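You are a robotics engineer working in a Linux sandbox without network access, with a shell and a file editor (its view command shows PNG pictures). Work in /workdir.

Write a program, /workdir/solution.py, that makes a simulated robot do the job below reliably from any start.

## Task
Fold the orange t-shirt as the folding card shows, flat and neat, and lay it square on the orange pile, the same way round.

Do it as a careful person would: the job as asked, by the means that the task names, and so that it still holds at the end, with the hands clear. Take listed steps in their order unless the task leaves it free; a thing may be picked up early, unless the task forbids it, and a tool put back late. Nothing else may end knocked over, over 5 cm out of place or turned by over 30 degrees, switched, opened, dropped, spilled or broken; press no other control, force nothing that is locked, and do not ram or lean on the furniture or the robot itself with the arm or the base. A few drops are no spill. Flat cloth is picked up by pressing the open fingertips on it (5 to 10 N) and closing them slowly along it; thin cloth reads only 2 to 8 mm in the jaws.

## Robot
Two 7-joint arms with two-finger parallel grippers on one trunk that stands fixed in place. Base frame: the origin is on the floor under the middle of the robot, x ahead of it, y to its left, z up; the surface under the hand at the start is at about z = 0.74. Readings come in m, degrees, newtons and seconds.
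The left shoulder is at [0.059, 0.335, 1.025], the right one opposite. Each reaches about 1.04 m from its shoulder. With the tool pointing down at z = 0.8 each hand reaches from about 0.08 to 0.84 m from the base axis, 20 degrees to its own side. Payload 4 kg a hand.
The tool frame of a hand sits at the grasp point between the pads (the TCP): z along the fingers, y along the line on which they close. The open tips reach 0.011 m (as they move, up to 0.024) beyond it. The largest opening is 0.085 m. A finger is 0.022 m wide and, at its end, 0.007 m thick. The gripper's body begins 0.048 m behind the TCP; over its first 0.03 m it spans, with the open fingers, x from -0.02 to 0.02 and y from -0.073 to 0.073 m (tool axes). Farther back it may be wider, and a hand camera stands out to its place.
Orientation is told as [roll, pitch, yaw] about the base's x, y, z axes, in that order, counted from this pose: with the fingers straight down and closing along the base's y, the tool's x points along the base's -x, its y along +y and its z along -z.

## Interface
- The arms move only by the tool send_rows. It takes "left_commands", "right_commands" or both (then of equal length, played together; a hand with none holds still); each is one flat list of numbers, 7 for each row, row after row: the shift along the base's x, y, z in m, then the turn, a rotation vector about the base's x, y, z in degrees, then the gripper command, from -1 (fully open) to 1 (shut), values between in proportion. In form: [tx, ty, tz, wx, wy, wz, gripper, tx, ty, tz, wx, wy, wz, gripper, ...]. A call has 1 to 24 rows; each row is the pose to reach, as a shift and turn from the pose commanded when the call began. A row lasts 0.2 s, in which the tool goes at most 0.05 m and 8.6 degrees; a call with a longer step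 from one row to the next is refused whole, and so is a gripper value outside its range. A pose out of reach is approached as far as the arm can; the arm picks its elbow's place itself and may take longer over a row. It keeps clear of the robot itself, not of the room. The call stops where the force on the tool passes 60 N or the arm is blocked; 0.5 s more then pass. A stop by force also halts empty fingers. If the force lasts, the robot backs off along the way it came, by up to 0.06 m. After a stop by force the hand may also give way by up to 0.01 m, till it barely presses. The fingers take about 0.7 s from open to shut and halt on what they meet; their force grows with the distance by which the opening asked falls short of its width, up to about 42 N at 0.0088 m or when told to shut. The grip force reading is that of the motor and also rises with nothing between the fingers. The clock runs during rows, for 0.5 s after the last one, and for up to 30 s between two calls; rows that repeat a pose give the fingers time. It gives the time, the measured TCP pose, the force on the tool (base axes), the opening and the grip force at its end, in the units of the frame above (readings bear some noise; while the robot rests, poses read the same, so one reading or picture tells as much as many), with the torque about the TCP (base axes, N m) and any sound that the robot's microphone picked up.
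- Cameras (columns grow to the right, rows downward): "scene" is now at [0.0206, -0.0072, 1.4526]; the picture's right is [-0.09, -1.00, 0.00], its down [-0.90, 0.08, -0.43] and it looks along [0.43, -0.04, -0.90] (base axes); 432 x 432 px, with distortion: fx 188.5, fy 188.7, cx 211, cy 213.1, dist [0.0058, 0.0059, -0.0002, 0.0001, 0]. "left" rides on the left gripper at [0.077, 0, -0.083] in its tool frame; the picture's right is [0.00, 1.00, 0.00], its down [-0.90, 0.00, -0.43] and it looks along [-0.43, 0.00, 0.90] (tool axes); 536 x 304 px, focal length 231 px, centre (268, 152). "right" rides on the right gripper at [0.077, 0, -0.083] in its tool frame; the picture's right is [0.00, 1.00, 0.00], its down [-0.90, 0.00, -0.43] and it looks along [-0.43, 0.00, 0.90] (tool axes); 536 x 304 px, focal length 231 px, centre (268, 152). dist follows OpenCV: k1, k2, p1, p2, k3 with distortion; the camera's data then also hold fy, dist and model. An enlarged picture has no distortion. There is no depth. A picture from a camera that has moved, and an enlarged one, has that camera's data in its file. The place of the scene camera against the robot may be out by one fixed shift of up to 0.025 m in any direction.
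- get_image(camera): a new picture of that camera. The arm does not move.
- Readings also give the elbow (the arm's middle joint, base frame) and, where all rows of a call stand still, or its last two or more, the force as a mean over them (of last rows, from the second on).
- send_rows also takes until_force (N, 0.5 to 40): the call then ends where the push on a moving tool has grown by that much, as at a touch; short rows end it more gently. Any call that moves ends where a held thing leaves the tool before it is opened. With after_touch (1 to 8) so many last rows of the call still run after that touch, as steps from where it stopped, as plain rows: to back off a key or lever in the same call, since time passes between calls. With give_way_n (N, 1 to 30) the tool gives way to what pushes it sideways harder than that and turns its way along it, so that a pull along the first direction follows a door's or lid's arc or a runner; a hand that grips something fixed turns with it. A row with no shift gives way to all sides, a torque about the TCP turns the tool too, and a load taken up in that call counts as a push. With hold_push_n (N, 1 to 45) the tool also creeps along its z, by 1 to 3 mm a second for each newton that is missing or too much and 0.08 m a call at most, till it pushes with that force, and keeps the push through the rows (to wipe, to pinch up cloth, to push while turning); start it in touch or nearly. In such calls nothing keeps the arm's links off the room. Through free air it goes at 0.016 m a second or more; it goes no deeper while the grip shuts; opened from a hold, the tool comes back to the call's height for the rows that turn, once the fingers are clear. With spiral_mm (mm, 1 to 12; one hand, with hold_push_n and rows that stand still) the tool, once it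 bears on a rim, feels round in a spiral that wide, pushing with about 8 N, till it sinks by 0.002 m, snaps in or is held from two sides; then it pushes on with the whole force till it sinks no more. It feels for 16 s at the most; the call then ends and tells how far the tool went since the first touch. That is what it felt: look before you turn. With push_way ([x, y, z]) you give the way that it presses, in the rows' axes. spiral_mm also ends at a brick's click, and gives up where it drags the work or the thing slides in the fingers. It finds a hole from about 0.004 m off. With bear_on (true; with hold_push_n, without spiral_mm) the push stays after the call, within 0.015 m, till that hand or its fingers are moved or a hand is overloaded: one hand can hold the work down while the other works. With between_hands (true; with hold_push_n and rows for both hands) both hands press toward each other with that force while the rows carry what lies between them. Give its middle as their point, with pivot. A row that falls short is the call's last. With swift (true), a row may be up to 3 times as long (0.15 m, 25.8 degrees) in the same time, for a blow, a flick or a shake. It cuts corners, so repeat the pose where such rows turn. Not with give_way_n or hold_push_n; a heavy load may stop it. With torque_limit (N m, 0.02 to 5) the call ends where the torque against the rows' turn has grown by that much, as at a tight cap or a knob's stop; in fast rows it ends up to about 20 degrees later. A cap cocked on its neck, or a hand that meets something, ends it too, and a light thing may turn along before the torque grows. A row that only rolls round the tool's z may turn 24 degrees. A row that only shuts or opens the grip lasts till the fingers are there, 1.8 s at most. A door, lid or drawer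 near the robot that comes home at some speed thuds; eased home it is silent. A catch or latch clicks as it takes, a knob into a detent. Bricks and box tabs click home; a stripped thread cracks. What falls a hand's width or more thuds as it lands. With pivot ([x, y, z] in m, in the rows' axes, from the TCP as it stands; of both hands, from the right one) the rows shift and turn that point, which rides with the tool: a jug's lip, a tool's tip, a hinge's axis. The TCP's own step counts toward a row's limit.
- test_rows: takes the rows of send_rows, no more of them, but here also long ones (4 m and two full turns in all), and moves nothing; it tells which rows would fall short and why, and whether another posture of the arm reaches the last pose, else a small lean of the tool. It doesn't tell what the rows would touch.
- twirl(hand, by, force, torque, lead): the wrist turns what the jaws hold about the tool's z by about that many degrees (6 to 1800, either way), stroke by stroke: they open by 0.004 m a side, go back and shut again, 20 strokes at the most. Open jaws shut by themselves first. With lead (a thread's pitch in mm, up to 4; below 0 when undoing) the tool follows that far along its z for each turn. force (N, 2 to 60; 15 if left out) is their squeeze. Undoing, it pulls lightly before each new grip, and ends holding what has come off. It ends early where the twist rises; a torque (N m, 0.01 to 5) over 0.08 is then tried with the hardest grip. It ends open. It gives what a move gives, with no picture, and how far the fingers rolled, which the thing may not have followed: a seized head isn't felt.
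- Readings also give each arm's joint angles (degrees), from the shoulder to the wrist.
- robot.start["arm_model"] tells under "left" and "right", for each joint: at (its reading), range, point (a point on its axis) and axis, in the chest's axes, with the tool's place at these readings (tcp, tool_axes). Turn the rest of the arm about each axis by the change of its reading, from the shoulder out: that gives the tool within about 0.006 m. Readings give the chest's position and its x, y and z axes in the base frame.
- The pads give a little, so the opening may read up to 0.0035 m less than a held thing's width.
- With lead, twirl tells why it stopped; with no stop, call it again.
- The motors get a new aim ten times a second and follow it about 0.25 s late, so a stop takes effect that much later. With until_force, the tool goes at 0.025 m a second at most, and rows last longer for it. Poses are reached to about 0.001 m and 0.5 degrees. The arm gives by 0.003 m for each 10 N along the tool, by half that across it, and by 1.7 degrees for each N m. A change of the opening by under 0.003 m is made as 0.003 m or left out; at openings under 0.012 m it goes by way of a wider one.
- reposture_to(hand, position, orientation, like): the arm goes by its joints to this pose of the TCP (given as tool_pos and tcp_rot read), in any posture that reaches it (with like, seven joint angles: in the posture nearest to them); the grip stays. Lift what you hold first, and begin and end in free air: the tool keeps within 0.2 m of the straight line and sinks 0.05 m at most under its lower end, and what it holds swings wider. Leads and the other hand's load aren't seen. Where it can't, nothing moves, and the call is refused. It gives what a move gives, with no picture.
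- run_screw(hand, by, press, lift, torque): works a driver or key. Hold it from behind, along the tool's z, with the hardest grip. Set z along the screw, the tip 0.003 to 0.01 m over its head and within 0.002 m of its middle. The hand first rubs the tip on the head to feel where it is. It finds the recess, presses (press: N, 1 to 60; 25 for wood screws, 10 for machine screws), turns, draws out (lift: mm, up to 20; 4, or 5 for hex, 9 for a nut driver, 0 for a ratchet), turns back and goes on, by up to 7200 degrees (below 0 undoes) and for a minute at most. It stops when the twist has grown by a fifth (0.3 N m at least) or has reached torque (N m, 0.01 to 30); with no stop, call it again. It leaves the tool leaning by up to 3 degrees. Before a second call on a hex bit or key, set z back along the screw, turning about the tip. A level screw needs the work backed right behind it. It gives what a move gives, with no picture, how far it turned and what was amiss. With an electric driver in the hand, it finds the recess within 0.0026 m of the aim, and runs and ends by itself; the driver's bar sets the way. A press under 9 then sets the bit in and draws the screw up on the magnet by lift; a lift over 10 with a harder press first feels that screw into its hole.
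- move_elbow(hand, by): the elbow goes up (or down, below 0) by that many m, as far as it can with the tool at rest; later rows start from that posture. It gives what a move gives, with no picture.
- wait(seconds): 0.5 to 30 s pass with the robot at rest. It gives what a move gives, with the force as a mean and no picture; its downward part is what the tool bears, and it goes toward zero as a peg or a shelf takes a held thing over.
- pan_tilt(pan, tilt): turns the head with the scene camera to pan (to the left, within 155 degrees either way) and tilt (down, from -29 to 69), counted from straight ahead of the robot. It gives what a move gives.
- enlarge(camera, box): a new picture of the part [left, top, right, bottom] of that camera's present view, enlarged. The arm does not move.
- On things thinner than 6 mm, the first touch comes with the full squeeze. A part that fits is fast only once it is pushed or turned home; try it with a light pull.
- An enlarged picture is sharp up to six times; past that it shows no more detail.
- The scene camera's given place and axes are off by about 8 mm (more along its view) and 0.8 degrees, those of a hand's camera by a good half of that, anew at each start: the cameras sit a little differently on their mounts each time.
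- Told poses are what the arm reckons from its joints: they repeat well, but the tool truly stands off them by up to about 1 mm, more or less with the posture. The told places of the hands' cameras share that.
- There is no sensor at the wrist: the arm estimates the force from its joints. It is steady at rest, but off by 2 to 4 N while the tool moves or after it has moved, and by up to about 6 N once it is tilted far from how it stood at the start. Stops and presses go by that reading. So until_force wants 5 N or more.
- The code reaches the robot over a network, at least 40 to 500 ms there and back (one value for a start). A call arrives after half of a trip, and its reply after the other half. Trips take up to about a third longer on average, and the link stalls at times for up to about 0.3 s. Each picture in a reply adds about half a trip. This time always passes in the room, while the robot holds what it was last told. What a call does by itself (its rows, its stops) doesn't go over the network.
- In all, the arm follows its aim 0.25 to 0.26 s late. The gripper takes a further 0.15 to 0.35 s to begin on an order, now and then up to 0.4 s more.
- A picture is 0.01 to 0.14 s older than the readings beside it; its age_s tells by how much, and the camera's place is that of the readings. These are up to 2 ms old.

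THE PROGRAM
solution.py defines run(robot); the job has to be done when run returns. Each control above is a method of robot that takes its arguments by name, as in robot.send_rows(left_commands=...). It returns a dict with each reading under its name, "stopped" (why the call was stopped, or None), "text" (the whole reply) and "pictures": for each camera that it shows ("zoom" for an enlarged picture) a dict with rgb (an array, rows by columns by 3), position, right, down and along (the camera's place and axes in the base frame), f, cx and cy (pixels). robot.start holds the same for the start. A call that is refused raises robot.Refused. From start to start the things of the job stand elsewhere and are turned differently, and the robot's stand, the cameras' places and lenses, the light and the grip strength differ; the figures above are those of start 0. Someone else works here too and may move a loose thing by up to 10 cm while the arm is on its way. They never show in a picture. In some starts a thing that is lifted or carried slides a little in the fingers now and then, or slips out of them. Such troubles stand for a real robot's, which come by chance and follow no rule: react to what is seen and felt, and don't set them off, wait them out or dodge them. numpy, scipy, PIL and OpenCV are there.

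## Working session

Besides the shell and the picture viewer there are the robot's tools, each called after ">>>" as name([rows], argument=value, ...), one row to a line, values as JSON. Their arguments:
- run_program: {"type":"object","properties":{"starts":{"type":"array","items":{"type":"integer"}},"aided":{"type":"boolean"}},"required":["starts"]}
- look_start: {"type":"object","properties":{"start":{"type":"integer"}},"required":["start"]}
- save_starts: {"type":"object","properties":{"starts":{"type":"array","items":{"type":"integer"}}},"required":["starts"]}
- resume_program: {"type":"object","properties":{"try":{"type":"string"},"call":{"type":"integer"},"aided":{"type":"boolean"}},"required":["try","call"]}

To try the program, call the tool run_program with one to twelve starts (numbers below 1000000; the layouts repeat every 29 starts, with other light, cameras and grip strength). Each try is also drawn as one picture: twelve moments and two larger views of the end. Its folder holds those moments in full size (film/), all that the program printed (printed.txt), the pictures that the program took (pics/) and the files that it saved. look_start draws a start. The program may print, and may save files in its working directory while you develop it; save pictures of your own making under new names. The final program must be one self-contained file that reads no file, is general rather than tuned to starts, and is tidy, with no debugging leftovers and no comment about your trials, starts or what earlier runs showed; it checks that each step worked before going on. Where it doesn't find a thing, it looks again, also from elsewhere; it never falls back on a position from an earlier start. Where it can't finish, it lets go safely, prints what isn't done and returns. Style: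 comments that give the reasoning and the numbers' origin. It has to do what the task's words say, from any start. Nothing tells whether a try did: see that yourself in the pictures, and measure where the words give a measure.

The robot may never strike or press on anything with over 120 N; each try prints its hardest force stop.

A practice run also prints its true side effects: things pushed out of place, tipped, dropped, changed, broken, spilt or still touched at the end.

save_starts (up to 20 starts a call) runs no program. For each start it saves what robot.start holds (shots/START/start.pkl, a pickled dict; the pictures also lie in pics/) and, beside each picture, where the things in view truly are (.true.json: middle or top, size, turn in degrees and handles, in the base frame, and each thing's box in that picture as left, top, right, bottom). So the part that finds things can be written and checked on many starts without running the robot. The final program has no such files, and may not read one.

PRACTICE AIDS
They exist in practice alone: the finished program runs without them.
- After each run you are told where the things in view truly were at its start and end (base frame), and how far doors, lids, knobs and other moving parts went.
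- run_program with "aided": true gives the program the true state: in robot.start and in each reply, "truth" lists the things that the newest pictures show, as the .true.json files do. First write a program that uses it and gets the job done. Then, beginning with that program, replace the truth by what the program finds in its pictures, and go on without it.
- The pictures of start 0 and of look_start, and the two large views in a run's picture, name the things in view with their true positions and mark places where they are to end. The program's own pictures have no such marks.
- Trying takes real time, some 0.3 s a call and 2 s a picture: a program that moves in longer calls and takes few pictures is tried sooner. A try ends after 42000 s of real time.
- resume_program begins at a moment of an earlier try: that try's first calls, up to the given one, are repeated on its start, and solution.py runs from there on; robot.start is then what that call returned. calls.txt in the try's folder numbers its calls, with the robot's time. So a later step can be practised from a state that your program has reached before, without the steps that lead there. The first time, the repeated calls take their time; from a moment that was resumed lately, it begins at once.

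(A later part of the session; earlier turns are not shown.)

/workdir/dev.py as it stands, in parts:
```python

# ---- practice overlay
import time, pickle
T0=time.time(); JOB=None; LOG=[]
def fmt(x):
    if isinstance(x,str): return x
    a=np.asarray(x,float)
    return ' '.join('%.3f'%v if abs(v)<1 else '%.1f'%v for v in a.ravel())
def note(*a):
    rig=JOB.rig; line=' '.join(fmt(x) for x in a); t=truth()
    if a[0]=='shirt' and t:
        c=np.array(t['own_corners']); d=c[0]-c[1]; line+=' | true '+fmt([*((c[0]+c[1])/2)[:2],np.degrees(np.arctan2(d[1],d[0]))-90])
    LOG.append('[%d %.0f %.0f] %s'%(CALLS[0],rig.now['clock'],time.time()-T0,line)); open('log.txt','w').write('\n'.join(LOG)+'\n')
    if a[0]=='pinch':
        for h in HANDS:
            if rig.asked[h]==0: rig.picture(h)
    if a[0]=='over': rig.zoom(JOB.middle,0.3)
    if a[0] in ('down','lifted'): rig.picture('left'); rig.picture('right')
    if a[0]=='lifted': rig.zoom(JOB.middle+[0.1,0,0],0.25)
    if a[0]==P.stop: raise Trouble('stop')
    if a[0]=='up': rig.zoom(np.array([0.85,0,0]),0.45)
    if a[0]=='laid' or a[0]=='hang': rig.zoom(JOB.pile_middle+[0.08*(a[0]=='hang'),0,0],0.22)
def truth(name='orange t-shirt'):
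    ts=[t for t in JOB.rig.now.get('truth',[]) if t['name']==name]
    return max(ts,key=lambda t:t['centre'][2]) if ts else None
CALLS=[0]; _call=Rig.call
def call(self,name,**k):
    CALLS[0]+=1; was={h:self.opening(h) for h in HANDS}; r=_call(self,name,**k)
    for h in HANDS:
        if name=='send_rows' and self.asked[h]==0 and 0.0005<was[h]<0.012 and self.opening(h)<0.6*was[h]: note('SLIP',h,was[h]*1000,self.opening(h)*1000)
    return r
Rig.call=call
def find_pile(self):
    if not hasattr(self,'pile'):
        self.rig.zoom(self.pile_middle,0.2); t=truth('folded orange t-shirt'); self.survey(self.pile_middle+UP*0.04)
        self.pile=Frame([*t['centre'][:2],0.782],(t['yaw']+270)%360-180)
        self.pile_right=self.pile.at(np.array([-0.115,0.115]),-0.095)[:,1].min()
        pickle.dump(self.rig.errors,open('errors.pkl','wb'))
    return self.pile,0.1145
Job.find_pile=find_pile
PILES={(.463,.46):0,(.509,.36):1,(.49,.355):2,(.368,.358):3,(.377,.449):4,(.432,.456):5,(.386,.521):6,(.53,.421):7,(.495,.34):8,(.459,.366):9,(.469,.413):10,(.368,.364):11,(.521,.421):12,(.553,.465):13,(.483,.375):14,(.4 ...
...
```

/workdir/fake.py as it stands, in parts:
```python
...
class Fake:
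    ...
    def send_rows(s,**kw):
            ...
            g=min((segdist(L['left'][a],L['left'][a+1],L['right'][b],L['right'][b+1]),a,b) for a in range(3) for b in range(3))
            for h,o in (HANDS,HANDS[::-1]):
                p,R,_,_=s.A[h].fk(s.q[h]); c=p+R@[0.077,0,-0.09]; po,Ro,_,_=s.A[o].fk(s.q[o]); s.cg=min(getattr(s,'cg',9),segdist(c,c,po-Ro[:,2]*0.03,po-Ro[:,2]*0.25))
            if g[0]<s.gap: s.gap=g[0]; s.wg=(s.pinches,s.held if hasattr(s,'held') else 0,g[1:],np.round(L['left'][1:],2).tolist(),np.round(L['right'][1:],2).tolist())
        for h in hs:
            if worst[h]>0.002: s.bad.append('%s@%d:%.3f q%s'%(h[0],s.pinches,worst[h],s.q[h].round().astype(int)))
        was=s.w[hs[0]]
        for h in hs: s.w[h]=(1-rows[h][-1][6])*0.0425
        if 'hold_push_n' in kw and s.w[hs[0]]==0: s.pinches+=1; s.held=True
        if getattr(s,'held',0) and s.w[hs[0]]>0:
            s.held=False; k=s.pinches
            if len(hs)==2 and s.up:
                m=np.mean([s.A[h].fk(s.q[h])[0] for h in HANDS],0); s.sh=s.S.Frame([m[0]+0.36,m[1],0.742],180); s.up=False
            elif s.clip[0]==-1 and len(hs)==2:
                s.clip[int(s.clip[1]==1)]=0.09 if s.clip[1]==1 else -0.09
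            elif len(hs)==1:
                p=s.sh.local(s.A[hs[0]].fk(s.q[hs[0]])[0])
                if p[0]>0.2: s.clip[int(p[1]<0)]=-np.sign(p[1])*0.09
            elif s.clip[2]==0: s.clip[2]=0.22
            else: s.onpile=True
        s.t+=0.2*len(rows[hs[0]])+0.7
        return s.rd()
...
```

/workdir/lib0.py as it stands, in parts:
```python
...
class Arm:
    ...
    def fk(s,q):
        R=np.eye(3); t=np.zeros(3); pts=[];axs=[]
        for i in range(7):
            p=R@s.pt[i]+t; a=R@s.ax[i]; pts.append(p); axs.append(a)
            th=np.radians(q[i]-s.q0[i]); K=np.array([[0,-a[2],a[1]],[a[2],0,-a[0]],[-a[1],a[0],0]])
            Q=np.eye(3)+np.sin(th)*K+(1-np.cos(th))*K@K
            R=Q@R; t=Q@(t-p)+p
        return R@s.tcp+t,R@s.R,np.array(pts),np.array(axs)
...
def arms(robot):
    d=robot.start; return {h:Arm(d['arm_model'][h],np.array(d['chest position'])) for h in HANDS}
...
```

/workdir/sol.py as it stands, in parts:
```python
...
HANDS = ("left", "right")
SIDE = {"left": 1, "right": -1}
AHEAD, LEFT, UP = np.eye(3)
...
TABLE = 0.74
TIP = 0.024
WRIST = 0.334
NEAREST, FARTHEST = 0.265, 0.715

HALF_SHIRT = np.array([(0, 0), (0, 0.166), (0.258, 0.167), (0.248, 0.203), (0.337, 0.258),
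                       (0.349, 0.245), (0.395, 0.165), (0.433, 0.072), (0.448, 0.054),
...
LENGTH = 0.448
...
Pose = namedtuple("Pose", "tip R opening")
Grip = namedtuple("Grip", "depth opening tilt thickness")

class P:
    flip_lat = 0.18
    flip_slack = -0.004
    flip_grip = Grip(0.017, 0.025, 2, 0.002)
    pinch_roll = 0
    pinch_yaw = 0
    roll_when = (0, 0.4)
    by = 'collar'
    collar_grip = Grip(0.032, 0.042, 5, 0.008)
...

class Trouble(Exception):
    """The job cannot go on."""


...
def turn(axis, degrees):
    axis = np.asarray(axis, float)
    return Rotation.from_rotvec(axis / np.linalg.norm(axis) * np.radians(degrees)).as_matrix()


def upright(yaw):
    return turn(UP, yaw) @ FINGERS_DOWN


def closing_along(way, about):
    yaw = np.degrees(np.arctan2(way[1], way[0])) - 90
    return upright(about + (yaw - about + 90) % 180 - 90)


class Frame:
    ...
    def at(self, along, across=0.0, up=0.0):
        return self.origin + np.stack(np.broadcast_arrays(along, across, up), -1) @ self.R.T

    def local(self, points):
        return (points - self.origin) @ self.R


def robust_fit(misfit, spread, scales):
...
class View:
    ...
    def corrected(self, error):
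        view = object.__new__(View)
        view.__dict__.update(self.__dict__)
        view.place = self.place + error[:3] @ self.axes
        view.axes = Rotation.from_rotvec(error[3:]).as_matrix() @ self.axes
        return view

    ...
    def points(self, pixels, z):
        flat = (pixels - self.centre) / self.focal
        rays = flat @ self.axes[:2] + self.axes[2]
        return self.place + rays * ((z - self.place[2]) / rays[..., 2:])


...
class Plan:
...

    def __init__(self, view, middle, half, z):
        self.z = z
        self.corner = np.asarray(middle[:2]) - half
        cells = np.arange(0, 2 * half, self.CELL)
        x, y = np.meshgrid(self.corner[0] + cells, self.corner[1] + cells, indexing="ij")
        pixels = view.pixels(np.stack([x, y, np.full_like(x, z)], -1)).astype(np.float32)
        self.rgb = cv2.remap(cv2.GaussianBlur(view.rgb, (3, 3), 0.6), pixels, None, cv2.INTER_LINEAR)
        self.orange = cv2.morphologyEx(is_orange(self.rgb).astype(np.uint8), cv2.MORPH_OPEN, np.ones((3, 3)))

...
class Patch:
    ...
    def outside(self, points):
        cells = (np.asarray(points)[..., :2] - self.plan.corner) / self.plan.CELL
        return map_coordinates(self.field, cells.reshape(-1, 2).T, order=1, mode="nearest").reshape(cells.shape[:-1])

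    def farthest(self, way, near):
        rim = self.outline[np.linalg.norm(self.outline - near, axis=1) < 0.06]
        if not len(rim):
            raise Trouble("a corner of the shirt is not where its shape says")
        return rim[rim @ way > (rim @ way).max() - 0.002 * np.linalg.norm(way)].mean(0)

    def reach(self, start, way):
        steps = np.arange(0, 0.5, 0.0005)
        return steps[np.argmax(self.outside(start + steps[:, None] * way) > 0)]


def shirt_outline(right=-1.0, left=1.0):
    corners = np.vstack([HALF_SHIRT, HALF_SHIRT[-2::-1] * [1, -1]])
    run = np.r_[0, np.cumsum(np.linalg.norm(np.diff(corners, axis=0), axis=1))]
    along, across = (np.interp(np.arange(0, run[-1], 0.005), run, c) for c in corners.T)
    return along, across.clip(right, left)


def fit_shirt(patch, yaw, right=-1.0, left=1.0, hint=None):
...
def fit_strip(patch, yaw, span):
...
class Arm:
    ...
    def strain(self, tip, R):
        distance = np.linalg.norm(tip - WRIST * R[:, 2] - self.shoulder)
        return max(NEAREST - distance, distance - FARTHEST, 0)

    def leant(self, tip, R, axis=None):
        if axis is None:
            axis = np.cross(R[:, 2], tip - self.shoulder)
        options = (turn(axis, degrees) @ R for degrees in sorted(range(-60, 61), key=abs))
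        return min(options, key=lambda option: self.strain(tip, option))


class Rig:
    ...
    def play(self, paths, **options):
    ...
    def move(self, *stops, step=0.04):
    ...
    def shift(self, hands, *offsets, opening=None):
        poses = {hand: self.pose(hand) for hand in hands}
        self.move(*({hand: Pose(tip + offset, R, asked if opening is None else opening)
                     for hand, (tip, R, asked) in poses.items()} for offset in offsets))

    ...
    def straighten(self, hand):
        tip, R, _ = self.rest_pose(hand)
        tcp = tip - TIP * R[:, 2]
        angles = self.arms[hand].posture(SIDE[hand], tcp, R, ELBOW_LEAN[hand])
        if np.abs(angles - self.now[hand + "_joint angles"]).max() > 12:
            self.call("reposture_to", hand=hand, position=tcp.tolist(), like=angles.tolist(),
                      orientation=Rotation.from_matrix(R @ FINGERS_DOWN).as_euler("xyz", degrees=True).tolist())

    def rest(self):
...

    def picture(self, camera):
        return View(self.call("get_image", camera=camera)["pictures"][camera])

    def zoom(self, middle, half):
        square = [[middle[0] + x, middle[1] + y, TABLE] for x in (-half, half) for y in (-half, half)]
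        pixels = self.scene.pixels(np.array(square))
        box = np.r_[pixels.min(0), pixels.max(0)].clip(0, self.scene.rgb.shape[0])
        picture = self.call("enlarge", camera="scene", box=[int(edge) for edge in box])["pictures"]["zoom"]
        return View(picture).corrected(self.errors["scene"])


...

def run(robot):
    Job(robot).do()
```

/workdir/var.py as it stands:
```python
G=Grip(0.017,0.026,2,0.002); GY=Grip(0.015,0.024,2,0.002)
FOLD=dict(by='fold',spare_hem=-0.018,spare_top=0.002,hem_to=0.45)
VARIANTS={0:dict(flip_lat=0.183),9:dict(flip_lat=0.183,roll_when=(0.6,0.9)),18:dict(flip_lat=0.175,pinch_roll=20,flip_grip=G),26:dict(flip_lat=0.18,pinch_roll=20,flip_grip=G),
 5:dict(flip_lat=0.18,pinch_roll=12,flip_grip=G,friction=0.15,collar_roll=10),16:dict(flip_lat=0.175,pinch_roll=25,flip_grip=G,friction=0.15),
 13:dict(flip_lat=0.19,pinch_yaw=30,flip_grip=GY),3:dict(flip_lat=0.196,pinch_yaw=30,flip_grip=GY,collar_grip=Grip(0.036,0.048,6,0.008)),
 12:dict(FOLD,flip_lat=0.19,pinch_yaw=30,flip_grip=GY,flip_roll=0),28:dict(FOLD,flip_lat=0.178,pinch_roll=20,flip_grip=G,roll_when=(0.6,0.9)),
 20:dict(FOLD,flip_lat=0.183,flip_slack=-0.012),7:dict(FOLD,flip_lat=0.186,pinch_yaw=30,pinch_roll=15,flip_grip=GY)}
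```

```bash
cd /workdir && cp sol.py sol_012.py && python3 - <<'E'
s=open('sol.py').read()
a=s.index('class P:'); b=s.index('class Trouble')
s=s[:a]+'''FLIP_GRIP = Grip(0.017, 0.025, 2, 0.002)
CORNER_GRIP = Grip(0.021, 0.026, 3, 0.002)
CUFF_GRIP = Grip(0.024, 0.030, 3, 0.002)
HEM_GRIP = Grip(0.027, 0.031, 7, 0.004)
PACKET_GRIP = Grip(0.028, 0.038, 8, 0.008)
HOLDS = 0.0014

FOLD_LINE = 0.09
PILE_TOP = TABLE + 0.042
HEAD_AIMS = ((12, 58), (12, 58), (-15, 55), (40, 55), (12, 42))


class P:
    flip_lat = 0.183
    stretch = 0.012
    roll_when = (0, 0.4)
    flip_roll = 17
    friction = 0.02
    split = True
    spare_hem = -0.018
    spare_top = 0.002
    hem_to = 0.445
    hem_lat = 0.058
    packet_lat = 0.06
    packet_stretch = 0
    roll = 28
    touch = 0.105
    lay_in = 0.015
    lay_pitch = 0
    lay_z = 0.022
    lay_step = 0.03
    stop = None


'''+s[b:]
s=s.replace('''    def __init__(self, view, middle, half, z):
        self.z = z
''','''    def __init__(self, view, middle, half, z):
        self.middle, self.half, self.z = middle, half, z
''')
s=s.replace('''        rim = self.outline[np.linalg.norm(self.outline - near, axis=1) < 0.06]
        if not len(rim):
            raise Trouble("a corner of the shirt is not where its shape says")
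''','''        gap = np.linalg.norm(self.outline - near, axis=1)
        rim = self.outline[gap < max(0.06, gap.min() + 0.02)]
''')
s=s.replace('''    def picture(self, camera):''','''    def holds(self, hand):
        return self.asked[hand] == 0 and self.opening(hand) > HOLDS

    def aim(self, pan, tilt):
        self.call("pan_tilt", pan=pan, tilt=tilt)
        self.scene = self.picture("scene")

    def picture(self, camera):''')
a=s.index('    def zoom(self, middle, half):')
s=s[:a]+'''    def zoom(self, middle, half, camera="scene"):
        whole = self.scene if camera == "scene" else self.picture(camera)
        square = [[middle[0] + x, middle[1] + y, TABLE] for x in (-half, half) for y in (-half, half)]
        pixels = whole.pixels(np.array(square)).clip(0, whole.rgb.shape[1::-1])
        box = [int(edge) for edge in (*pixels.min(0), *pixels.max(0))]
        return View(self.call("enlarge", camera=camera, box=box)["pictures"]["zoom"]).corrected(self.errors[camera])

    def overhead(self, middle, half):
        R = upright(-135) @ turn(LEFT, 15)
        self.move({"left": Pose(np.r_[middle[:2], TABLE + 0.48] - R @ HAND_CAMERA, R, 0.085)})
        return self.zoom(middle, half, "left")


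# ----------------------------------------------------------------- the job

class Job:
    def __init__(self, robot):
        self.rig = Rig(robot)
        self.middle = self.pile_middle = None
        self.shirt = None
        self.pile = None

    def search(self):
        rig = self.rig
        rig.shift(HANDS, np.zeros(3))
        for pan, tilt in HEAD_AIMS:
            rig.aim(pan, tilt)
            things = Plan(rig.scene, (0.5, 0.1), 0.6, TABLE).things()
            if len(things) > 1:
                self.middle, self.pile_middle = things[0].middle, things[1].middle
                return
            rig.rest()
        raise Trouble("the shirt and its pile are not both to be seen")

    def calibrate(self):
        rig = self.rig
        sights = []
        for turned in (False, True):
            if turned:
                for hand in HANDS:
                    rig.straighten(hand)
            scene = rig.zoom(self.middle, 0.3)
            for shirt in Plan(scene, self.middle, 0.36, TABLE + 0.002).things()[:1]:
                for index, hand in enumerate(HANDS):
                    view = rig.picture(hand)
                    plan = Plan(view, self.middle, 0.36, TABLE + 0.002)
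                    for patch in plan.things()[:1]:
                        rim = patch.outline[::6]
                        cells = np.round((rim[:, :2] - plan.corner) / plan.CELL).astype(int)
                        darkest = cv2.erode(plan.rgb[..., 0], np.ones((15, 15)))[tuple(cells.T)]
                        clear = darkest > 0.55 * np.median(plan.rgb[..., 0][patch.mask > 0])
                        sights.append((scene, shirt, view, index + 1, view.pixels(rim[clear])))
        if not sights:
            raise Trouble("the hands' cameras do not see the shirt")

        def misfit(x):
            errors = x.reshape(3, 6)
            return np.concatenate([
                shirt.outside(scene.points(scene.corrected(errors[0]).pixels(
                    view.corrected(errors[index]).points(pixels, shirt.plan.z)), shirt.plan.z))
                for scene, shirt, view, index, pixels in sights])

        spread = [0.015] * 3 + [0.014] * 3 + ([0.004] * 3 + [0.008] * 3) * 2
        x = robust_fit(misfit, spread, (0.02, 0.008, 0.003, 0.0015))
        note("calibration", np.percentile(np.abs(misfit(x)), [50, 90]) * 1000)
        rig.errors = dict(zip(rig.errors, x.reshape(3, 6)))

    def find(self, near, half, height, views):
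        patch = None
        for view in views:
            things = Plan(view(near, half), near, half + 0.06, TABLE + height).things()
            gaps = [np.linalg.norm((thing.middle - near)[:2]) for thing in things]
            if min(gaps, default=1) > 0.16:
                half += 0.08
                continue
            patch = things[np.argmin(gaps)]
            if min(gaps) < 0.04:
                break
            near = patch.middle
        if patch is None:
            raise Trouble("the orange cloth is not to be seen any more")
        return patch

    def look(self, height=0.002, half=0.3):
        self.rig.rest()
        patch = self.find(self.middle, half, height, (self.rig.zoom, self.rig.zoom, self.rig.overhead))
        self.middle = patch.middle
        return patch

    def look_at_pile(self):
        patch = self.find(self.pile_middle, 0.18, 0.032, (self.rig.zoom, self.rig.zoom, self.rig.overhead))
        self.pile_middle = patch.middle
        return patch

    def measure_pile(self, height):
        patch = self.find(self.pile_middle, 0.17, height, (self.rig.overhead, self.rig.overhead, self.rig.zoom))
        if patch.print is None:
            raise Trouble("no print shows on top of the pile")
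        way = patch.middle - patch.print
        frame, width = fit_strip(patch, np.degrees(np.arctan2(way[1], way[0])), 0.07)
        along = frame.local(patch.outline)[:, 0]
        note("pile", frame.origin[:2], frame.yaw, width, np.ptp(along))
        return Frame([*frame.at((along.min() + along.max()) / 2)[:2], PILE_TOP], frame.yaw), patch

    def has_moved(self, patch):
        old = patch.plan
        new = Plan(self.rig.zoom(old.middle, old.half - 0.06), old.middle, old.half, old.z)
        fresh = (new.orange > cv2.dilate(old.orange, np.ones((15, 15)))) & (patch.field < 0.03)
        return fresh.sum() * Plan.CELL ** 2 > 0.0006

    def bite(self, hand, edge, inward, grip, yaw=None, roll=0):
        R = turn(np.cross(inward, UP), grip.tilt) @ closing_along(inward, -135 * SIDE[hand] if yaw is None else yaw)
        tip = edge + inward * (grip.depth - grip.opening / 2)
        R = self.rig.arms[hand].leant(tip, turn(R[:, 1], -roll) @ R, R[:, 1])
        slope = np.sin(np.radians(grip.tilt))
        tip[2] = (TABLE + max(grip.thickness - grip.opening / 2 * slope, (grip.opening / 2 + 0.005) * slope)
                  + 0.011 * abs(R[2, 0]) - 0.03 * max(0, grip.opening - 0.02))
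        return Pose(tip, R, grip.opening)

    def take(self, plan, height=0.002, half=0.3):
        rig = self.rig
        for attempt in range(4):
            patch = self.look(height, half)
            bites, found = plan(patch)

            def above(*heights):
                return ({hand: pose._replace(tip=pose.tip + UP * up) for hand, pose in bites.items()} for up in heights)

            rig.move(*above(0.08))
            if attempt < 2 and self.has_moved(patch):
                note("MOVED")
                continue
            rig.move(*above(0.035, 0.012, 0.003, -0.0012))
            rig.play({hand: [rig.pose(hand)._replace(opening=opening)
                             for opening in (pose.opening, pose.opening, max(0.013, pose.opening / 2), 0)]
                      for hand, pose in bites.items()}, hold_push_n=6)
            note("pinch", [rig.opening(hand) * 1000 for hand in bites])
            if all(map(rig.holds, bites)):
                return found
            self.let_go(np.zeros(3))
        raise Trouble("the fingers could not pick the cloth up")

    def carry(self, first, rest=(), step=0.04):
        rig = self.rig
        start = {hand: rig.pose(hand) for hand in HANDS}
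        rig.move(*first, step=step)
        if not all(map(rig.holds, HANDS)):
            note("LOST", [rig.opening(hand) * 1000 for hand in HANDS])
            rig.move(*first[-2::-1], {hand: pose._replace(tip=pose.tip + UP * 0.008) for hand, pose in start.items()})
            self.let_go(np.zeros(3))
            return False
        if rest:
            rig.move(*rest, step=step)
        return True

    def let_go(self, onward, opening=0.03):
        self.rig.shift(HANDS, np.zeros(3), opening=opening)
        self.rig.shift(HANDS, onward + UP * 0.004, onward * 1.3 + UP * 0.03)

    def flip(self):
        rig = self.rig

        def plan(patch):
            shirt = fit_shirt(patch, 0)
            note("shirt", shirt.origin[:2], shirt.yaw)
            tops = {hand: 0.3 + patch.reach(shirt.at(0.3, side * P.flip_lat), shirt.along) for hand, side in SIDE.items()}
            return ({hand: self.bite(hand, shirt.at(tops[hand], side * P.flip_lat), -shirt.along, FLIP_GRIP)
                     for hand, side in SIDE.items()}, (shirt, np.mean(list(tops.values())) - FLIP_GRIP.depth))

        rig.rest()
        y1 = min(0.0, self.look_at_pile().outline[:, 1].min() - 0.295)
        shirt, drop = self.take(plan)
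        apart = np.linalg.norm(rig.pose("left").tip - rig.pose("right").tip)
        x0, y0 = shirt.origin[0], shirt.at(drop)[1]
        hem = x0 + 0.43

        def held(x, z, pitch, share=1.0, roll=0):
            frame = Frame([x, y0 + share * (y1 - y0), TABLE + z], shirt.yaw * (1 - share))
            return {hand: Pose(frame.at(0, side * (apart + share * P.stretch) / 2),
                               turn(AHEAD, side * roll) @ turn(LEFT, -pitch) @ upright(frame.yaw - 90 * side), 0)
                    for hand, side in SIDE.items()}

        if not self.carry([held(x0 + drop - 0.015, 0.066, 0, 0.1)],
                          [held(x0 + 0.305, 0.236, 10, 0.4), held(x0 + 0.34, drop + 0.04, 25, 0.8),
                           held(hem + 0.025, drop + 0.045, 30)]):
            return
        note("up", [rig.opening(hand) * 1000 for hand in HANDS])
        path = []
        for share in (0.02, 0.08, 0.16, 0.27, 0.4, 0.54, 0.67, 0.8, 0.9):
            laid = share * drop
            hanging, pull = drop - laid, laid * np.interp(share, (0.16, 0.54), (0.4, P.friction))
            path.append(held(hem + 0.015 * (1 - share) - laid - pull * np.arcsinh(hanging / pull),
                             np.hypot(hanging, pull) - pull + 0.008, np.interp(share, (0, 0.8), (30, 0)),
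                             roll=np.interp(share, P.roll_when, (0, P.flip_roll))))
        rig.move(*path, held(hem - drop, 0.013, 0, roll=P.flip_roll), step=0.035)
        note("down", [rig.opening(hand) * 1000 for hand in HANDS])
        self.let_go(-AHEAD * 0.012, 0.035)
        self.middle = np.array([hem - 0.235, y1, TABLE])

    def turn_face_down(self):
        for _ in range(3):
            self.flip()
            patch = self.look()
            if patch.print is None:
                break
        else:
            raise Trouble("the shirt still lies face up")
        self.shirt = fit_shirt(patch, 180)
        along, across = shirt_outline()
        misfit = patch.outside(self.shirt.at(along, across))
        note("flipped", self.shirt.origin[:2], self.shirt.yaw, "fit", np.percentile(np.abs(misfit), [50, 90, 100]) * 1000, "area", patch.area * 1000)
        if np.median(np.abs(misfit)) > 0.015:
            raise Trouble("the shirt does not lie spread out")
        if misfit[np.abs(across) < 0.06].max() > 0.03:
            raise Trouble("the collar lies folded over")

    def swing_side(self, side, limits):
        rig = self.rig
        own, other = HANDS[::-side]
        grips = {other: CORNER_GRIP, own: CUFF_GRIP}
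        spare = {other: P.spare_hem, own: P.spare_top}

        def plan(patch):
            shirt = self.shirt = fit_shirt(patch, self.shirt.yaw, *limits, hint=self.shirt)
            out = side * shirt.across
            corner = shirt.local(patch.farthest(out - shirt.along, shirt.at(0, side * 0.166)))[0] + 0.018
            edges = {other: shirt.at(corner, side * patch.reach(shirt.at(corner + 0.005), out)),
                     own: patch.farthest(out + 0.3 * shirt.along, shirt.at(0.33, side * 0.25)) - 0.004 * shirt.along}
            note("side", shirt.origin[:2], shirt.yaw, "at", *[shirt.local(e)[:2] for e in edges.values()], "folds", [patch.reach(shirt.at(s), -out) for s in (0.04, 0.12, 0.22, 0.33, 0.39)])
            return {hand: self.bite(hand, edges[hand], -out, grips[hand], 180, -20 * (hand == other))
                    for hand in HANDS}, (shirt, edges)

        shirt, edges = self.take(plan)
        path = []
        for share in np.linspace(0.1, 1, 12):
            path.append({})
            for hand in HANDS:
                start = rig.pose(hand)
                radius = max(0, side * shirt.local(edges[hand])[1] - grips[hand].depth - 0.092 - spare[hand] / 2)
                tip = start.tip - side * shirt.across * radius * (1 - np.cos(np.pi * share))
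                tip[2] = TABLE + 0.7 * radius * np.sin(np.pi * share) + 0.002 + (0.019 if hand == other else 0.014) * share
                path[-1][hand] = Pose(tip, turn(shirt.along, side * 25 * share * (hand == other)) @ start.R, 0)
        if self.carry(path[:5], path[5:]):
            note("over", [rig.opening(hand) * 1000 for hand in HANDS])
            self.let_go(-side * shirt.across * 0.018)
            self.middle = shirt.at(0.235)

    def fold_side(self, side, limits):
        for _ in range(3):
            self.swing_side(side, limits)
            if (side * self.shirt.local(self.look().outline)[:, 1]).max() < FOLD_LINE + 0.045:
                return
        raise Trouble("a side of the shirt would not stay folded")

    def draw_left(self, by):
        def plan(patch):
            shirt = self.shirt = fit_shirt(patch, self.shirt.yaw, -FOLD_LINE, 1, hint=self.shirt)
            return {hand: self.bite(hand, shirt.at(along, -patch.reach(shirt.at(along), -shirt.across)), shirt.across,
                                    CUFF_GRIP, 180, roll)
                    for hand, along, roll in (("left", 0.35, 0), ("right", 0.05, -20))}, None

        self.take(plan)
        self.rig.shift(HANDS, UP * 0.008 + LEFT * 0.01, UP * 0.008 + LEFT * by)
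        self.let_go(LEFT * 0.018)
        self.shirt = Frame(self.shirt.origin + LEFT * by, self.shirt.yaw)
        self.middle = self.middle + LEFT * by

    def fold_sides(self):
        self.fold_side(-1, (-1, 1))
        y = self.shirt.at(0.22)[1]
        if y < -0.085:
            self.draw_left(min(-0.02, self.look_at_pile().outline[:, 1].min() - 0.19) - y)
        self.fold_side(1, (-FOLD_LINE, 1))

    def swing_hem(self):
        rig = self.rig
        lat, grip = P.hem_lat, HEM_GRIP

        def plan(patch):
            strip, _ = fit_strip(patch, self.shirt.yaw, 0.17)
            hems = {hand: patch.reach(strip.at(0, -side * lat), -strip.along) for hand, side in SIDE.items()}
            collar = strip.local(patch.outline)[:, 0].max()
            note("strip", [patch.reach(strip.at(s), strip.across) + patch.reach(strip.at(s), -strip.across) for s in (-0.19, -0.1, 0, 0.1, 0.18)], list(hems.values()), collar, strip.yaw, "tips", *[strip.local(patch.farthest(strip.along + k * 0.15 * strip.across, strip.at(collar, k * 0.055)))[:2] for k in (-1, 1)])
            return ({hand: self.bite(hand, strip.at(-hems[hand], -side * lat), strip.along, grip)
                     for hand, side in SIDE.items()}, (strip, collar))

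        strip, collar = self.take(plan, 0.006, 0.26)
        self.shirt = strip
        first = np.mean([strip.local(rig.pose(hand).tip)[0] for hand in HANDS])
        last = collar - grip.opening / 2 - (LENGTH - P.hem_to) - grip.depth
        radius = (last - first) / 2
        path = [{hand: Pose(strip.at(first + radius * (1 - np.cos(np.pi * share)), -side * lat,
                                     0.65 * radius * np.sin(np.pi * share) + 0.004 + 0.02 * share),
                            closing_along(strip.along, -90 * side), 0) for hand, side in SIDE.items()}
                for share in np.linspace(0.08, 1, 14)]
        if self.carry(path[:6], path[6:], step=0.045):
            note("hem", [rig.opening(hand) * 1000 for hand in HANDS])
            self.let_go(strip.along * 0.018, 0.035)
            self.middle = strip.at(collar - 0.12)

    def fold_hem(self):
        for _ in range(3):
            self.swing_hem()
            length = np.ptp(self.shirt.local(self.look(0.011, 0.26).outline)[:, 0])
            if length < 0.38:
                break
        if length > 0.27:
            raise Trouble("the hem did not come to the collar")

    def lift_onto_pile(self):
        rig = self.rig
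        lat, grip = P.packet_lat, PACKET_GRIP

        def plan(patch):
            packet, width = fit_strip(patch, self.shirt.yaw, 0.07)
            folds = {hand: patch.reach(packet.at(0, -side * lat), -packet.along) for hand, side in SIDE.items()}
            length = packet.local(patch.outline)[:, 0].max() + np.mean(list(folds.values()))
            note("packet", width, length, list(folds.values()), packet.yaw)
            return ({hand: self.bite(hand, packet.at(-folds[hand], -side * lat), packet.along, grip, -90, side * P.roll)
                     for hand, side in SIDE.items()}, (packet, length))

        def held(frame, along, up, pitch, share=1.0):
            def poses(degrees):
                return {hand: Pose(frame.at(along, side * (lat + share * P.packet_stretch / 2), up), frame.R @ turn(LEFT, -degrees)
                                   @ turn(AHEAD, -side * P.roll) @ upright(-90), 0) for hand, side in SIDE.items()}
            return min((poses(degrees) for degrees in sorted(range(-15, 81, 5), key=lambda d: abs(d - pitch))),
                       key=lambda option: sum(rig.arms[hand].strain(*option[hand][:2]) for hand in HANDS))

        pile, seen = self.measure_pile(0.032)
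        packet, length = self.take(plan, 0.011, 0.17)
        drop = length - grip.depth
        clear = drop + 0.035
        here = Frame([*(rig.pose("left").tip + rig.pose("right").tip)[:2] / 2, TABLE], packet.yaw - 180)
        if not self.carry([held(here, -0.015, 0.05, 0, 0)],
                          [held(here, -0.04, 0.13, 0, 0.5), held(here, -0.06, drop + 0.02, 10),
                           held(here, -0.04, PILE_TOP - TABLE + clear, 25)], step=0.035):
            return False
        note("lifted", [rig.opening(hand) * 1000 for hand in HANDS])
        if not all(map(rig.holds, HANDS)):
            raise Trouble("the folded shirt slipped from a hand")
        rig.move(held(pile, P.touch, clear, 25))
        note("hang")
        end = P.lay_in - length / 2
        rig.move(held(pile, P.touch, drop, 25), held(pile, P.touch - 0.035, drop - 0.035, 22),
                 held(pile, end + 0.07, 0.085, 10), held(pile, end + 0.018, P.lay_z + 0.013, 4),
                 held(pile, end, P.lay_z, P.lay_pitch), step=P.lay_step)
        note("laid", [rig.opening(hand) * 1000 for hand in HANDS])
        rig.shift(HANDS, np.zeros(3), opening=0.045)
        poses = {hand: rig.pose(hand) for hand in HANDS}
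        rig.move(*({hand: pose._replace(tip=pose.tip - back * pose.R[:, 2] + UP * up) for hand, pose in poses.items()}
                   for back, up in ((0.04, 0.005), (0.09, 0.04))), step=0.02)
        rig.rest()
        self.pile = pile
        return True

    def turn_onto_pile(self):
        if not any(self.lift_onto_pile() for _ in range(3)):
            raise Trouble("the folded shirt would not stay in the fingers")
        top, patch = self.measure_pile(0.05)
        rim = self.pile.local(patch.outline)[:, :2]
        note("result", rim.min(0), rim.max(0), "print", self.pile.local(patch.print)[:2], top.yaw - self.pile.yaw)
        self.rig.rest()

    def give_up(self):
        rig = self.rig
        if 0 in rig.asked.values():
            poses = {hand: rig.pose(hand) for hand in HANDS}
            down = max(0, min(pose.tip[2] for pose in poses.values()) - PILE_TOP - 0.04)
            rig.shift(HANDS, -UP * down)
            self.let_go(np.zeros(3), 0.04)
        rig.rest()


def run(robot):
    job = Job(robot)
    steps = (("find the shirt and its pile", job.search), ("check the cameras", job.calibrate),
             ("turn the shirt face down", job.turn_face_down), ("fold sides and sleeves in", job.fold_sides),
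             ("fold the hem to the collar", job.fold_hem), ("turn it over onto the pile", job.turn_onto_pile))
    for number, (_, step) in enumerate(steps):
        try:
            step()
        except (Trouble, robot.Refused) as trouble:
            note("TROUBLE", str(trouble))
            print(f"Not done: {', '.join(name for name, _ in steps[number:])} ({trouble}).")
            try:
                job.give_up()
            except (Trouble, robot.Refused) as more:
                print(f"The hands could not be brought clear ({more}).")
            return
    print("The shirt is folded and lies on its pile.")
'''
s=s.replace('''NEAREST, FARTHEST = 0.265, 0.715
''','''NEAREST, FARTHEST = 0.265, 0.715
HAND_CAMERA = np.array([0.077, 0, -0.083 - TIP])
''')
open('sol.py','w').write(s)

d=open('dev.py').read()
piles=d[d.index('PILES='):d.index('def run(')]
open('dev.py','w').write('''
# ---- practice overlay
import time, pickle
T0=time.time(); JOB=None; LOG=[]
class Stop(BaseException): pass
def fmt(x):
    if isinstance(x,str): return x
    a=np.asarray(x,float)
    return ' '.join('%.3f'%v if abs(v)<1 else '%.1f'%v for v in a.ravel())
def true_pile():
    t=TP[0]; return Frame([*t['centre'][:2],0.782],(t['yaw']+270)%360-180)
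TP=[None]
def note(*a):
    rig=JOB.rig; line=' '.join(fmt(x) for x in a); t=truth()
    if a[0]=='shirt' and t:
        c=np.array(t['own_corners']); d=c[0]-c[1]; line+=' | true '+fmt([*((c[0]+c[1])/2)[:2],np.degrees(np.arctan2(d[1],d[0]))-90])
    if a[0] in ('flipped','strip','packet') and t: line+=' top '+fmt(t['top_z'])
    if a[0]=='pile' and truth('folded orange t-shirt') and JOB.pile is None: TP[0]=truth('folded orange t-shirt'); line+=' | true '+fmt([*true_pile().origin[:2],true_pile().yaw])
    if a[0]=='result' and t and TP[0]:
        L=true_pile().local; line+='\\n[%d 0 0] done '%CALLS[0]+' '.join(fmt(x) for x in (t['top_z'],'neck',L(np.array(t['neck'])),'corners',L(np.array(t['corners']))[:,:2]))
    LOG.append('[%d %.0f %.0f] %s'%(CALLS[0],rig.now['clock'],time.time()-T0,line)); open('log.txt','w').write('\\n'.join(LOG)+'\\n')
    if a[0]=='shirt': pickle.dump(rig.errors,open('errors.pkl','wb'))
    if a[0]=='over': rig.zoom(JOB.middle,0.3)
    if a[0] in ('down',): rig.picture('left'); rig.picture('right')
    if a[0]==P.stop: raise Stop()
    if a[0]=='up': rig.zoom(np.array([0.85,0,0]),0.45)
    if a[0]=='lifted': rig.zoom(JOB.pile_middle+[0.1,-0.15,0],0.4)
    if a[0]=='laid' or a[0]=='hang': rig.zoom(JOB.pile_middle+[0.08*(a[0]=='hang'),0,0],0.22)
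def truth(name='orange t-shirt'):
    ts=[t for t in JOB.rig.now.get('truth',[]) if t['name']==name]
    return max(ts,key=lambda t:t['centre'][2]) if ts else None
CALLS=[0]; _call=Rig.call
def call(self,name,**k):
    CALLS[0]+=1; return _call(self,name,**k)
Rig.call=call
'''+piles+'''_search=Job.search
def search(self):
    global JOB
    JOB=self; _search(self); t=truth('folded orange t-shirt'); c=t['centre'] if t else self.pile_middle
    n=PILES[min(PILES,key=lambda k:np.hypot(k[0]-c[0],k[1]-c[1]))]
    for k,v in VARIANTS.get(n,{}).items():
        if k.isupper(): globals()[k]=v
        else: assert hasattr(P,k),k; setattr(P,k,v)
Job.search=search
_run=run
def run(robot):
    try:
        _run(robot)
        JOB.rig.zoom(JOB.pile_middle if JOB.pile else np.array([0.5,0.1,0]),0.17 if JOB.pile else 0.45)
    except Stop: pass
''')
f=open('fake.py').read()
a=f.index("        if 'hold_push_n' in kw and"); b=f.index("        s.t+=0.2*len")
f=f[:a]+'''        mid=np.mean([s.A[h].fk(s.q[h])[0] for h in HANDS],0)
        if 'hold_push_n' in kw and s.w[hs[0]]==0: s.pinches+=1; s.held=True; s.p0=mid
        if getattr(s,'held',0) and s.w[hs[0]]>0:
            s.held=False; p0,p1=s.sh.local(s.p0),s.sh.local(mid)
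            if np.linalg.norm(p1-p0)<0.03: pass
            elif s.up: s.sh=s.S.Frame([mid[0]+0.36,mid[1],0.742],180); s.up=False
            elif abs(p0[1])>0.12: s.clip[int(p0[1]>0)]=0.09*np.sign(p0[1])
            elif s.clip[1]==1: s.sh=s.S.Frame(s.sh.origin+(mid-s.p0)*[1,1,0],180)
            elif s.clip[2]==0: s.clip[2]=0.22
            else: s.onpile=True
'''+f[b:]
open('fake.py','w').write(f)
open('var.py','w').write('VARIANTS={}\n')
E
cat sol.py dev.py var.py > solution.py; python3 fake.py 0 && cat log.txt; nproc
```

```text
The shirt is folded and lies on its pile.
0 miny -0.393 gap 0.116 j7 151 t 127 pinches 5 cam 0.152 (5, 3) 
[11 7 1] calibration 1.1 2.0
[13 7 1] shirt 0.291 0.024 3.4 | true 0.290 0.026 2.8
[17 12 1] pinch 4.0 4.0
[19 17 1] up 4.0 4.0
[21 21 1] down 4.0 4.0
[28 29 1] flipped 0.714 0.001 180.3 fit 0.881 1.6 3.3 area 158.3 top 0.749
[29 29 1] side 0.714 0.002 180.4 at 0.019 -0.167 0.333 -0.255 folds 0.167 0.168 0.168 0.254 0.175
[33 36 1] pinch 4.0 4.0
[35 40 2] over 4.0 4.0
[44 51 2] side 0.714 0.001 180.4 at 0.021 0.167 0.334 0.254 folds 0.090 0.090 0.091 0.091 0.091
[48 58 2] pinch 4.0 4.0
[50 62 2] over 4.0 4.0
[57 70 2] strip 0.180 0.180 0.179 0.179 0.180 0.218 0.216 0.228 180.4 tips 0.226 -0.054 0.227 0.054 top 0.749
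[61 76 2] pinch 4.0 4.0
[63 80 2] hem 4.0 4.0
[72 93 3] pile 0.463 0.460 -30.9 0.195 0.236 | true 0.463 0.460 -31.0
[74 95 3] packet 0.178 0.224 0.107 0.106 180.5 top 0.749
[78 102 3] pinch 4.0 4.0
[80 106 3] lifted 4.0 4.0
[82 109 3] hang
[84 113 3] laid 4.0 4.0
[92 125 3] pile 0.463 0.460 -30.9 0.187 0.226
[92 125 3] result -0.113 -0.094 0.113 0.093 print -0.029 -0.000 -0.041
[92 0 0] done 0.749 neck 0.436 -0.220 -0.040 corners -0.018 -0.322 0.168 -0.599 0.503 -0.478 0.223 -0.060
2
```

```bash
cd /workdir && (python3 fake.py 22 1 3 8 9 2 14 17 | grep -v "^The" > /tmp/f1.txt & python3 fake.py 4 6 11 13 16 20 23 28 | grep -v "^The" > /tmp/f2.txt; wait); cat /tmp/f1.txt /tmp/f2.txt | cut -c1-260
```

```text
22 miny -0.422 gap 0.081 j7 153 t 132 pinches 6 cam 0.096 (6, 3) (4, False, (1, 1), [[0.31, 0.08, 1.25], [0.51, 0.04, 1.01], [0.65, -0.03, 0.85]], [[0.28, -0.17, 1.34], [0.4, -0.02, 1.09], [0.4, -0.01, 0.87]])
1 miny -0.414 gap 0.116 j7 166 t 118 pinches 5 cam 0.158 (5, 3) 
3 miny -0.425 gap 0.116 j7 165 t 131 pinches 5 cam 0.157 (5, 3) 
8 miny -0.440 gap 0.047 j7 175 t 125 pinches 5 cam 0.078 (5, 3) (3, False, (1, 2), [[0.24, -0.0, 1.21], [0.48, 0.0, 1.0], [0.62, -0.06, 0.84]], [[0.27, -0.17, 1.36], [0.38, -0.05, 1.09], [0.38, -0.04, 0.87]]) l@3:0.034 q[  50   56  105   91  125 -102 -175]
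9 miny -0.425 gap 0.110 j7 153 t 127 pinches 5 cam 0.111 (5, 3) 
2 miny -0.441 gap 0.116 j7 162 t 129 pinches 5 cam 0.127 (5, 3) 
14 miny -0.421 gap 0.116 j7 154 t 126 pinches 5 cam 0.124 (5, 3) 
17 miny -0.404 gap 0.116 j7 155 t 126 pinches 5 cam 0.157 (5, 3) 
4 miny -0.389 gap 0.116 j7 163 t 130 pinches 5 cam 0.156 (5, 3) 
6 miny -0.387 gap 0.116 j7 166 t 132 pinches 5 cam 0.158 (5, 3) 
11 miny -0.418 gap 0.116 j7 162 t 130 pinches 5 cam 0.158 (5, 3) 
13 miny -0.394 gap 0.116 j7 147 t 123 pinches 5 cam 0.132 (5, 3) 
16 miny -0.393 gap 0.116 j7 154 t 131 pinches 5 cam 0.158 (5, 3) 
20 miny -0.389 gap 0.116 j7 164 t 130 pinches 5 cam 0.157 (5, 3) 
23 miny -0.406 gap 0.116 j7 161 t 130 pinches 5 cam 0.158 (5, 3) 
28 miny -0.392 gap 0.116 j7 158 t 130 pinches 5 cam 0.154 (5, 3) 
```

```bash
cd /workdir && for s in 22 8 9 2 14 3 11 1; do python3 fake.py $s | grep -v "^The" | cut -c1-50; grep " side " log.txt | cut -c1-50; done
```

```text
22 miny -0.422 gap 0.081 j7 153 t 132 pinches 6 ca
[28 26 1] side 0.737 -0.151 180.3 at 0.018 -0.166 
[52 59 2] side 0.736 -0.046 180.4 at 0.022 0.167 0
8 miny -0.440 gap 0.047 j7 175 t 125 pinches 5 cam
[29 29 1] side 0.717 -0.076 180.4 at 0.019 -0.167 
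[44 51 2] side 0.716 -0.076 180.4 at 0.020 0.167 0
9 miny -0.425 gap 0.110 j7 153 t 127 pinches 5 cam
[29 29 1] side 0.712 -0.051 180.4 at 0.019 -0.166 
[44 51 2] side 0.712 -0.051 180.5 at 0.021 0.166 0
2 miny -0.441 gap 0.116 j7 162 t 129 pinches 5 cam
[29 29 1] side 0.655 -0.080 180.3 at 0.019 -0.167 
[44 51 2] side 0.655 -0.080 180.4 at 0.022 0.166 0
14 miny -0.421 gap 0.116 j7 154 t 126 pinches 5 ca
[29 29 1] side 0.701 -0.046 180.4 at 0.018 -0.167 
[44 51 2] side 0.700 -0.047 180.5 at 0.021 0.167 0
3 miny -0.425 gap 0.116 j7 165 t 131 pinches 5 cam
[29 29 1] side 0.642 -0.056 180.4 at 0.018 -0.166 
[44 51 2] side 0.642 -0.056 180.5 at 0.021 0.167 0
11 miny -0.418 gap 0.116 j7 162 t 130 pinches 5 ca
[29 29 1] side 0.658 -0.046 180.4 at 0.018 -0.166 
[44 51 2] side 0.657 -0.046 180.4 at 0.021 0.167 0
1 miny -0.414 gap 0.116 j7 166 t 118 pinches 5 cam
[29 30 1] side 0.655 -0.040 180.3 at 0.018 -0.167 
[42 45 2] side 0.654 -0.041 180.5 at 0.021 0.166 0
```

```bash
cd /workdir && python3 - <<'E'
s=open('sol.py').read()
a=s.index("        y = self.shirt.at(0.22)[1]\n"); b=s.index("        self.fold_side(1, (-FOLD_LINE, 1))")
s=s[:a]+'''        y = self.shirt.origin[1]
        ahead, aside, _ = self.shirt.at(0, 0.166) - self.rig.arms["left"].shoulder
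        wanted = max(-aside - np.sqrt(max(0, 0.85 ** 2 - ahead ** 2)), -0.045 - y)
        if wanted > 0.02:
            self.draw_left(min(wanted + 0.015, self.look_at_pile().outline[:, 1].min() - 0.155 - y))
'''+s[b:]
open('sol.py','w').write(s)
E
cat sol.py dev.py var.py > solution.py; for s in 22 8 9 2; do python3 fake.py $s | grep -v "^The" | cut -c1-250; grep " side " log.txt | cut -c1-50; done
```

```text
22 miny -0.402 gap 0.116 j7 153 t 132 pinches 6 cam 0.128 (6, 3) 
[28 26 1] side 0.737 -0.151 180.3 at 0.018 -0.166 
[52 59 2] side 0.737 -0.013 180.4 at 0.020 0.167 0
8 miny -0.412 gap 0.116 j7 153 t 136 pinches 6 cam 0.131 (6, 3) 
[29 29 1] side 0.717 -0.076 180.4 at 0.019 -0.167 
[54 64 2] side 0.716 -0.030 180.4 at 0.022 0.167 0
9 miny -0.425 gap 0.110 j7 153 t 127 pinches 5 cam 0.111 (5, 3) 
[29 29 1] side 0.712 -0.051 180.4 at 0.019 -0.166 
[44 51 2] side 0.712 -0.051 180.5 at 0.021 0.166 0
2 miny -0.408 gap 0.116 j7 162 t 141 pinches 6 cam 0.155 (6, 3) 
[29 29 1] side 0.655 -0.080 180.3 at 0.019 -0.167 
[54 64 2] side 0.655 -0.030 180.4 at 0.021 0.166 0
```

```bash
cd /workdir && sed -i 's/held(pile, end + 0.07, 0.085, 10), held(pile, end + 0.018, P.lay_z + 0.013, 4),/held(pile, end + 0.07, 0.085, 10 + P.lay_pitch * 0.6), held(pile, end + 0.018, P.lay_z + 0.013, 4 + P.lay_pitch * 0.8),/' sol.py && cat > var.py <<'E'
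LATE=(0.6,0.9)
VARIANTS={8:dict(roll_when=LATE),0:dict(flip_lat=0.186,roll_when=LATE,packet_stretch=0.006),3:dict(stretch=0.018,spare_top=-0.004),
 5:dict(flip_lat=0.18,stretch=0.018,roll_when=LATE,spare_hem=-0.026),13:dict(flip_lat=0.186,stretch=0.016,lay_step=0.02),16:dict(packet_lat=0.066,lay_pitch=20),
 18:dict(flip_roll=25,packet_lat=0.066,packet_stretch=0.006),21:dict(hem_to=0.435),25:dict(friction=0.15,lay_z=0.03),27:dict(lay_pitch=20,spare_top=-0.004)}
E
cat sol.py dev.py var.py > solution.py; python3 fake.py 16 27 25 | cut -c1-200
```

```text
The shirt is folded and lies on its pile.
16 miny -0.396 gap 0.116 j7 154 t 131 pinches 5 cam 0.166 (5, 3) 
The shirt is folded and lies on its pile.
27 miny -0.393 gap 0.116 j7 160 t 127 pinches 5 cam 0.158 (5, 3) 
The shirt is folded and lies on its pile.
25 miny -0.393 gap 0.116 j7 153 t 118 pinches 5 cam 0.158 (5, 3) 
```

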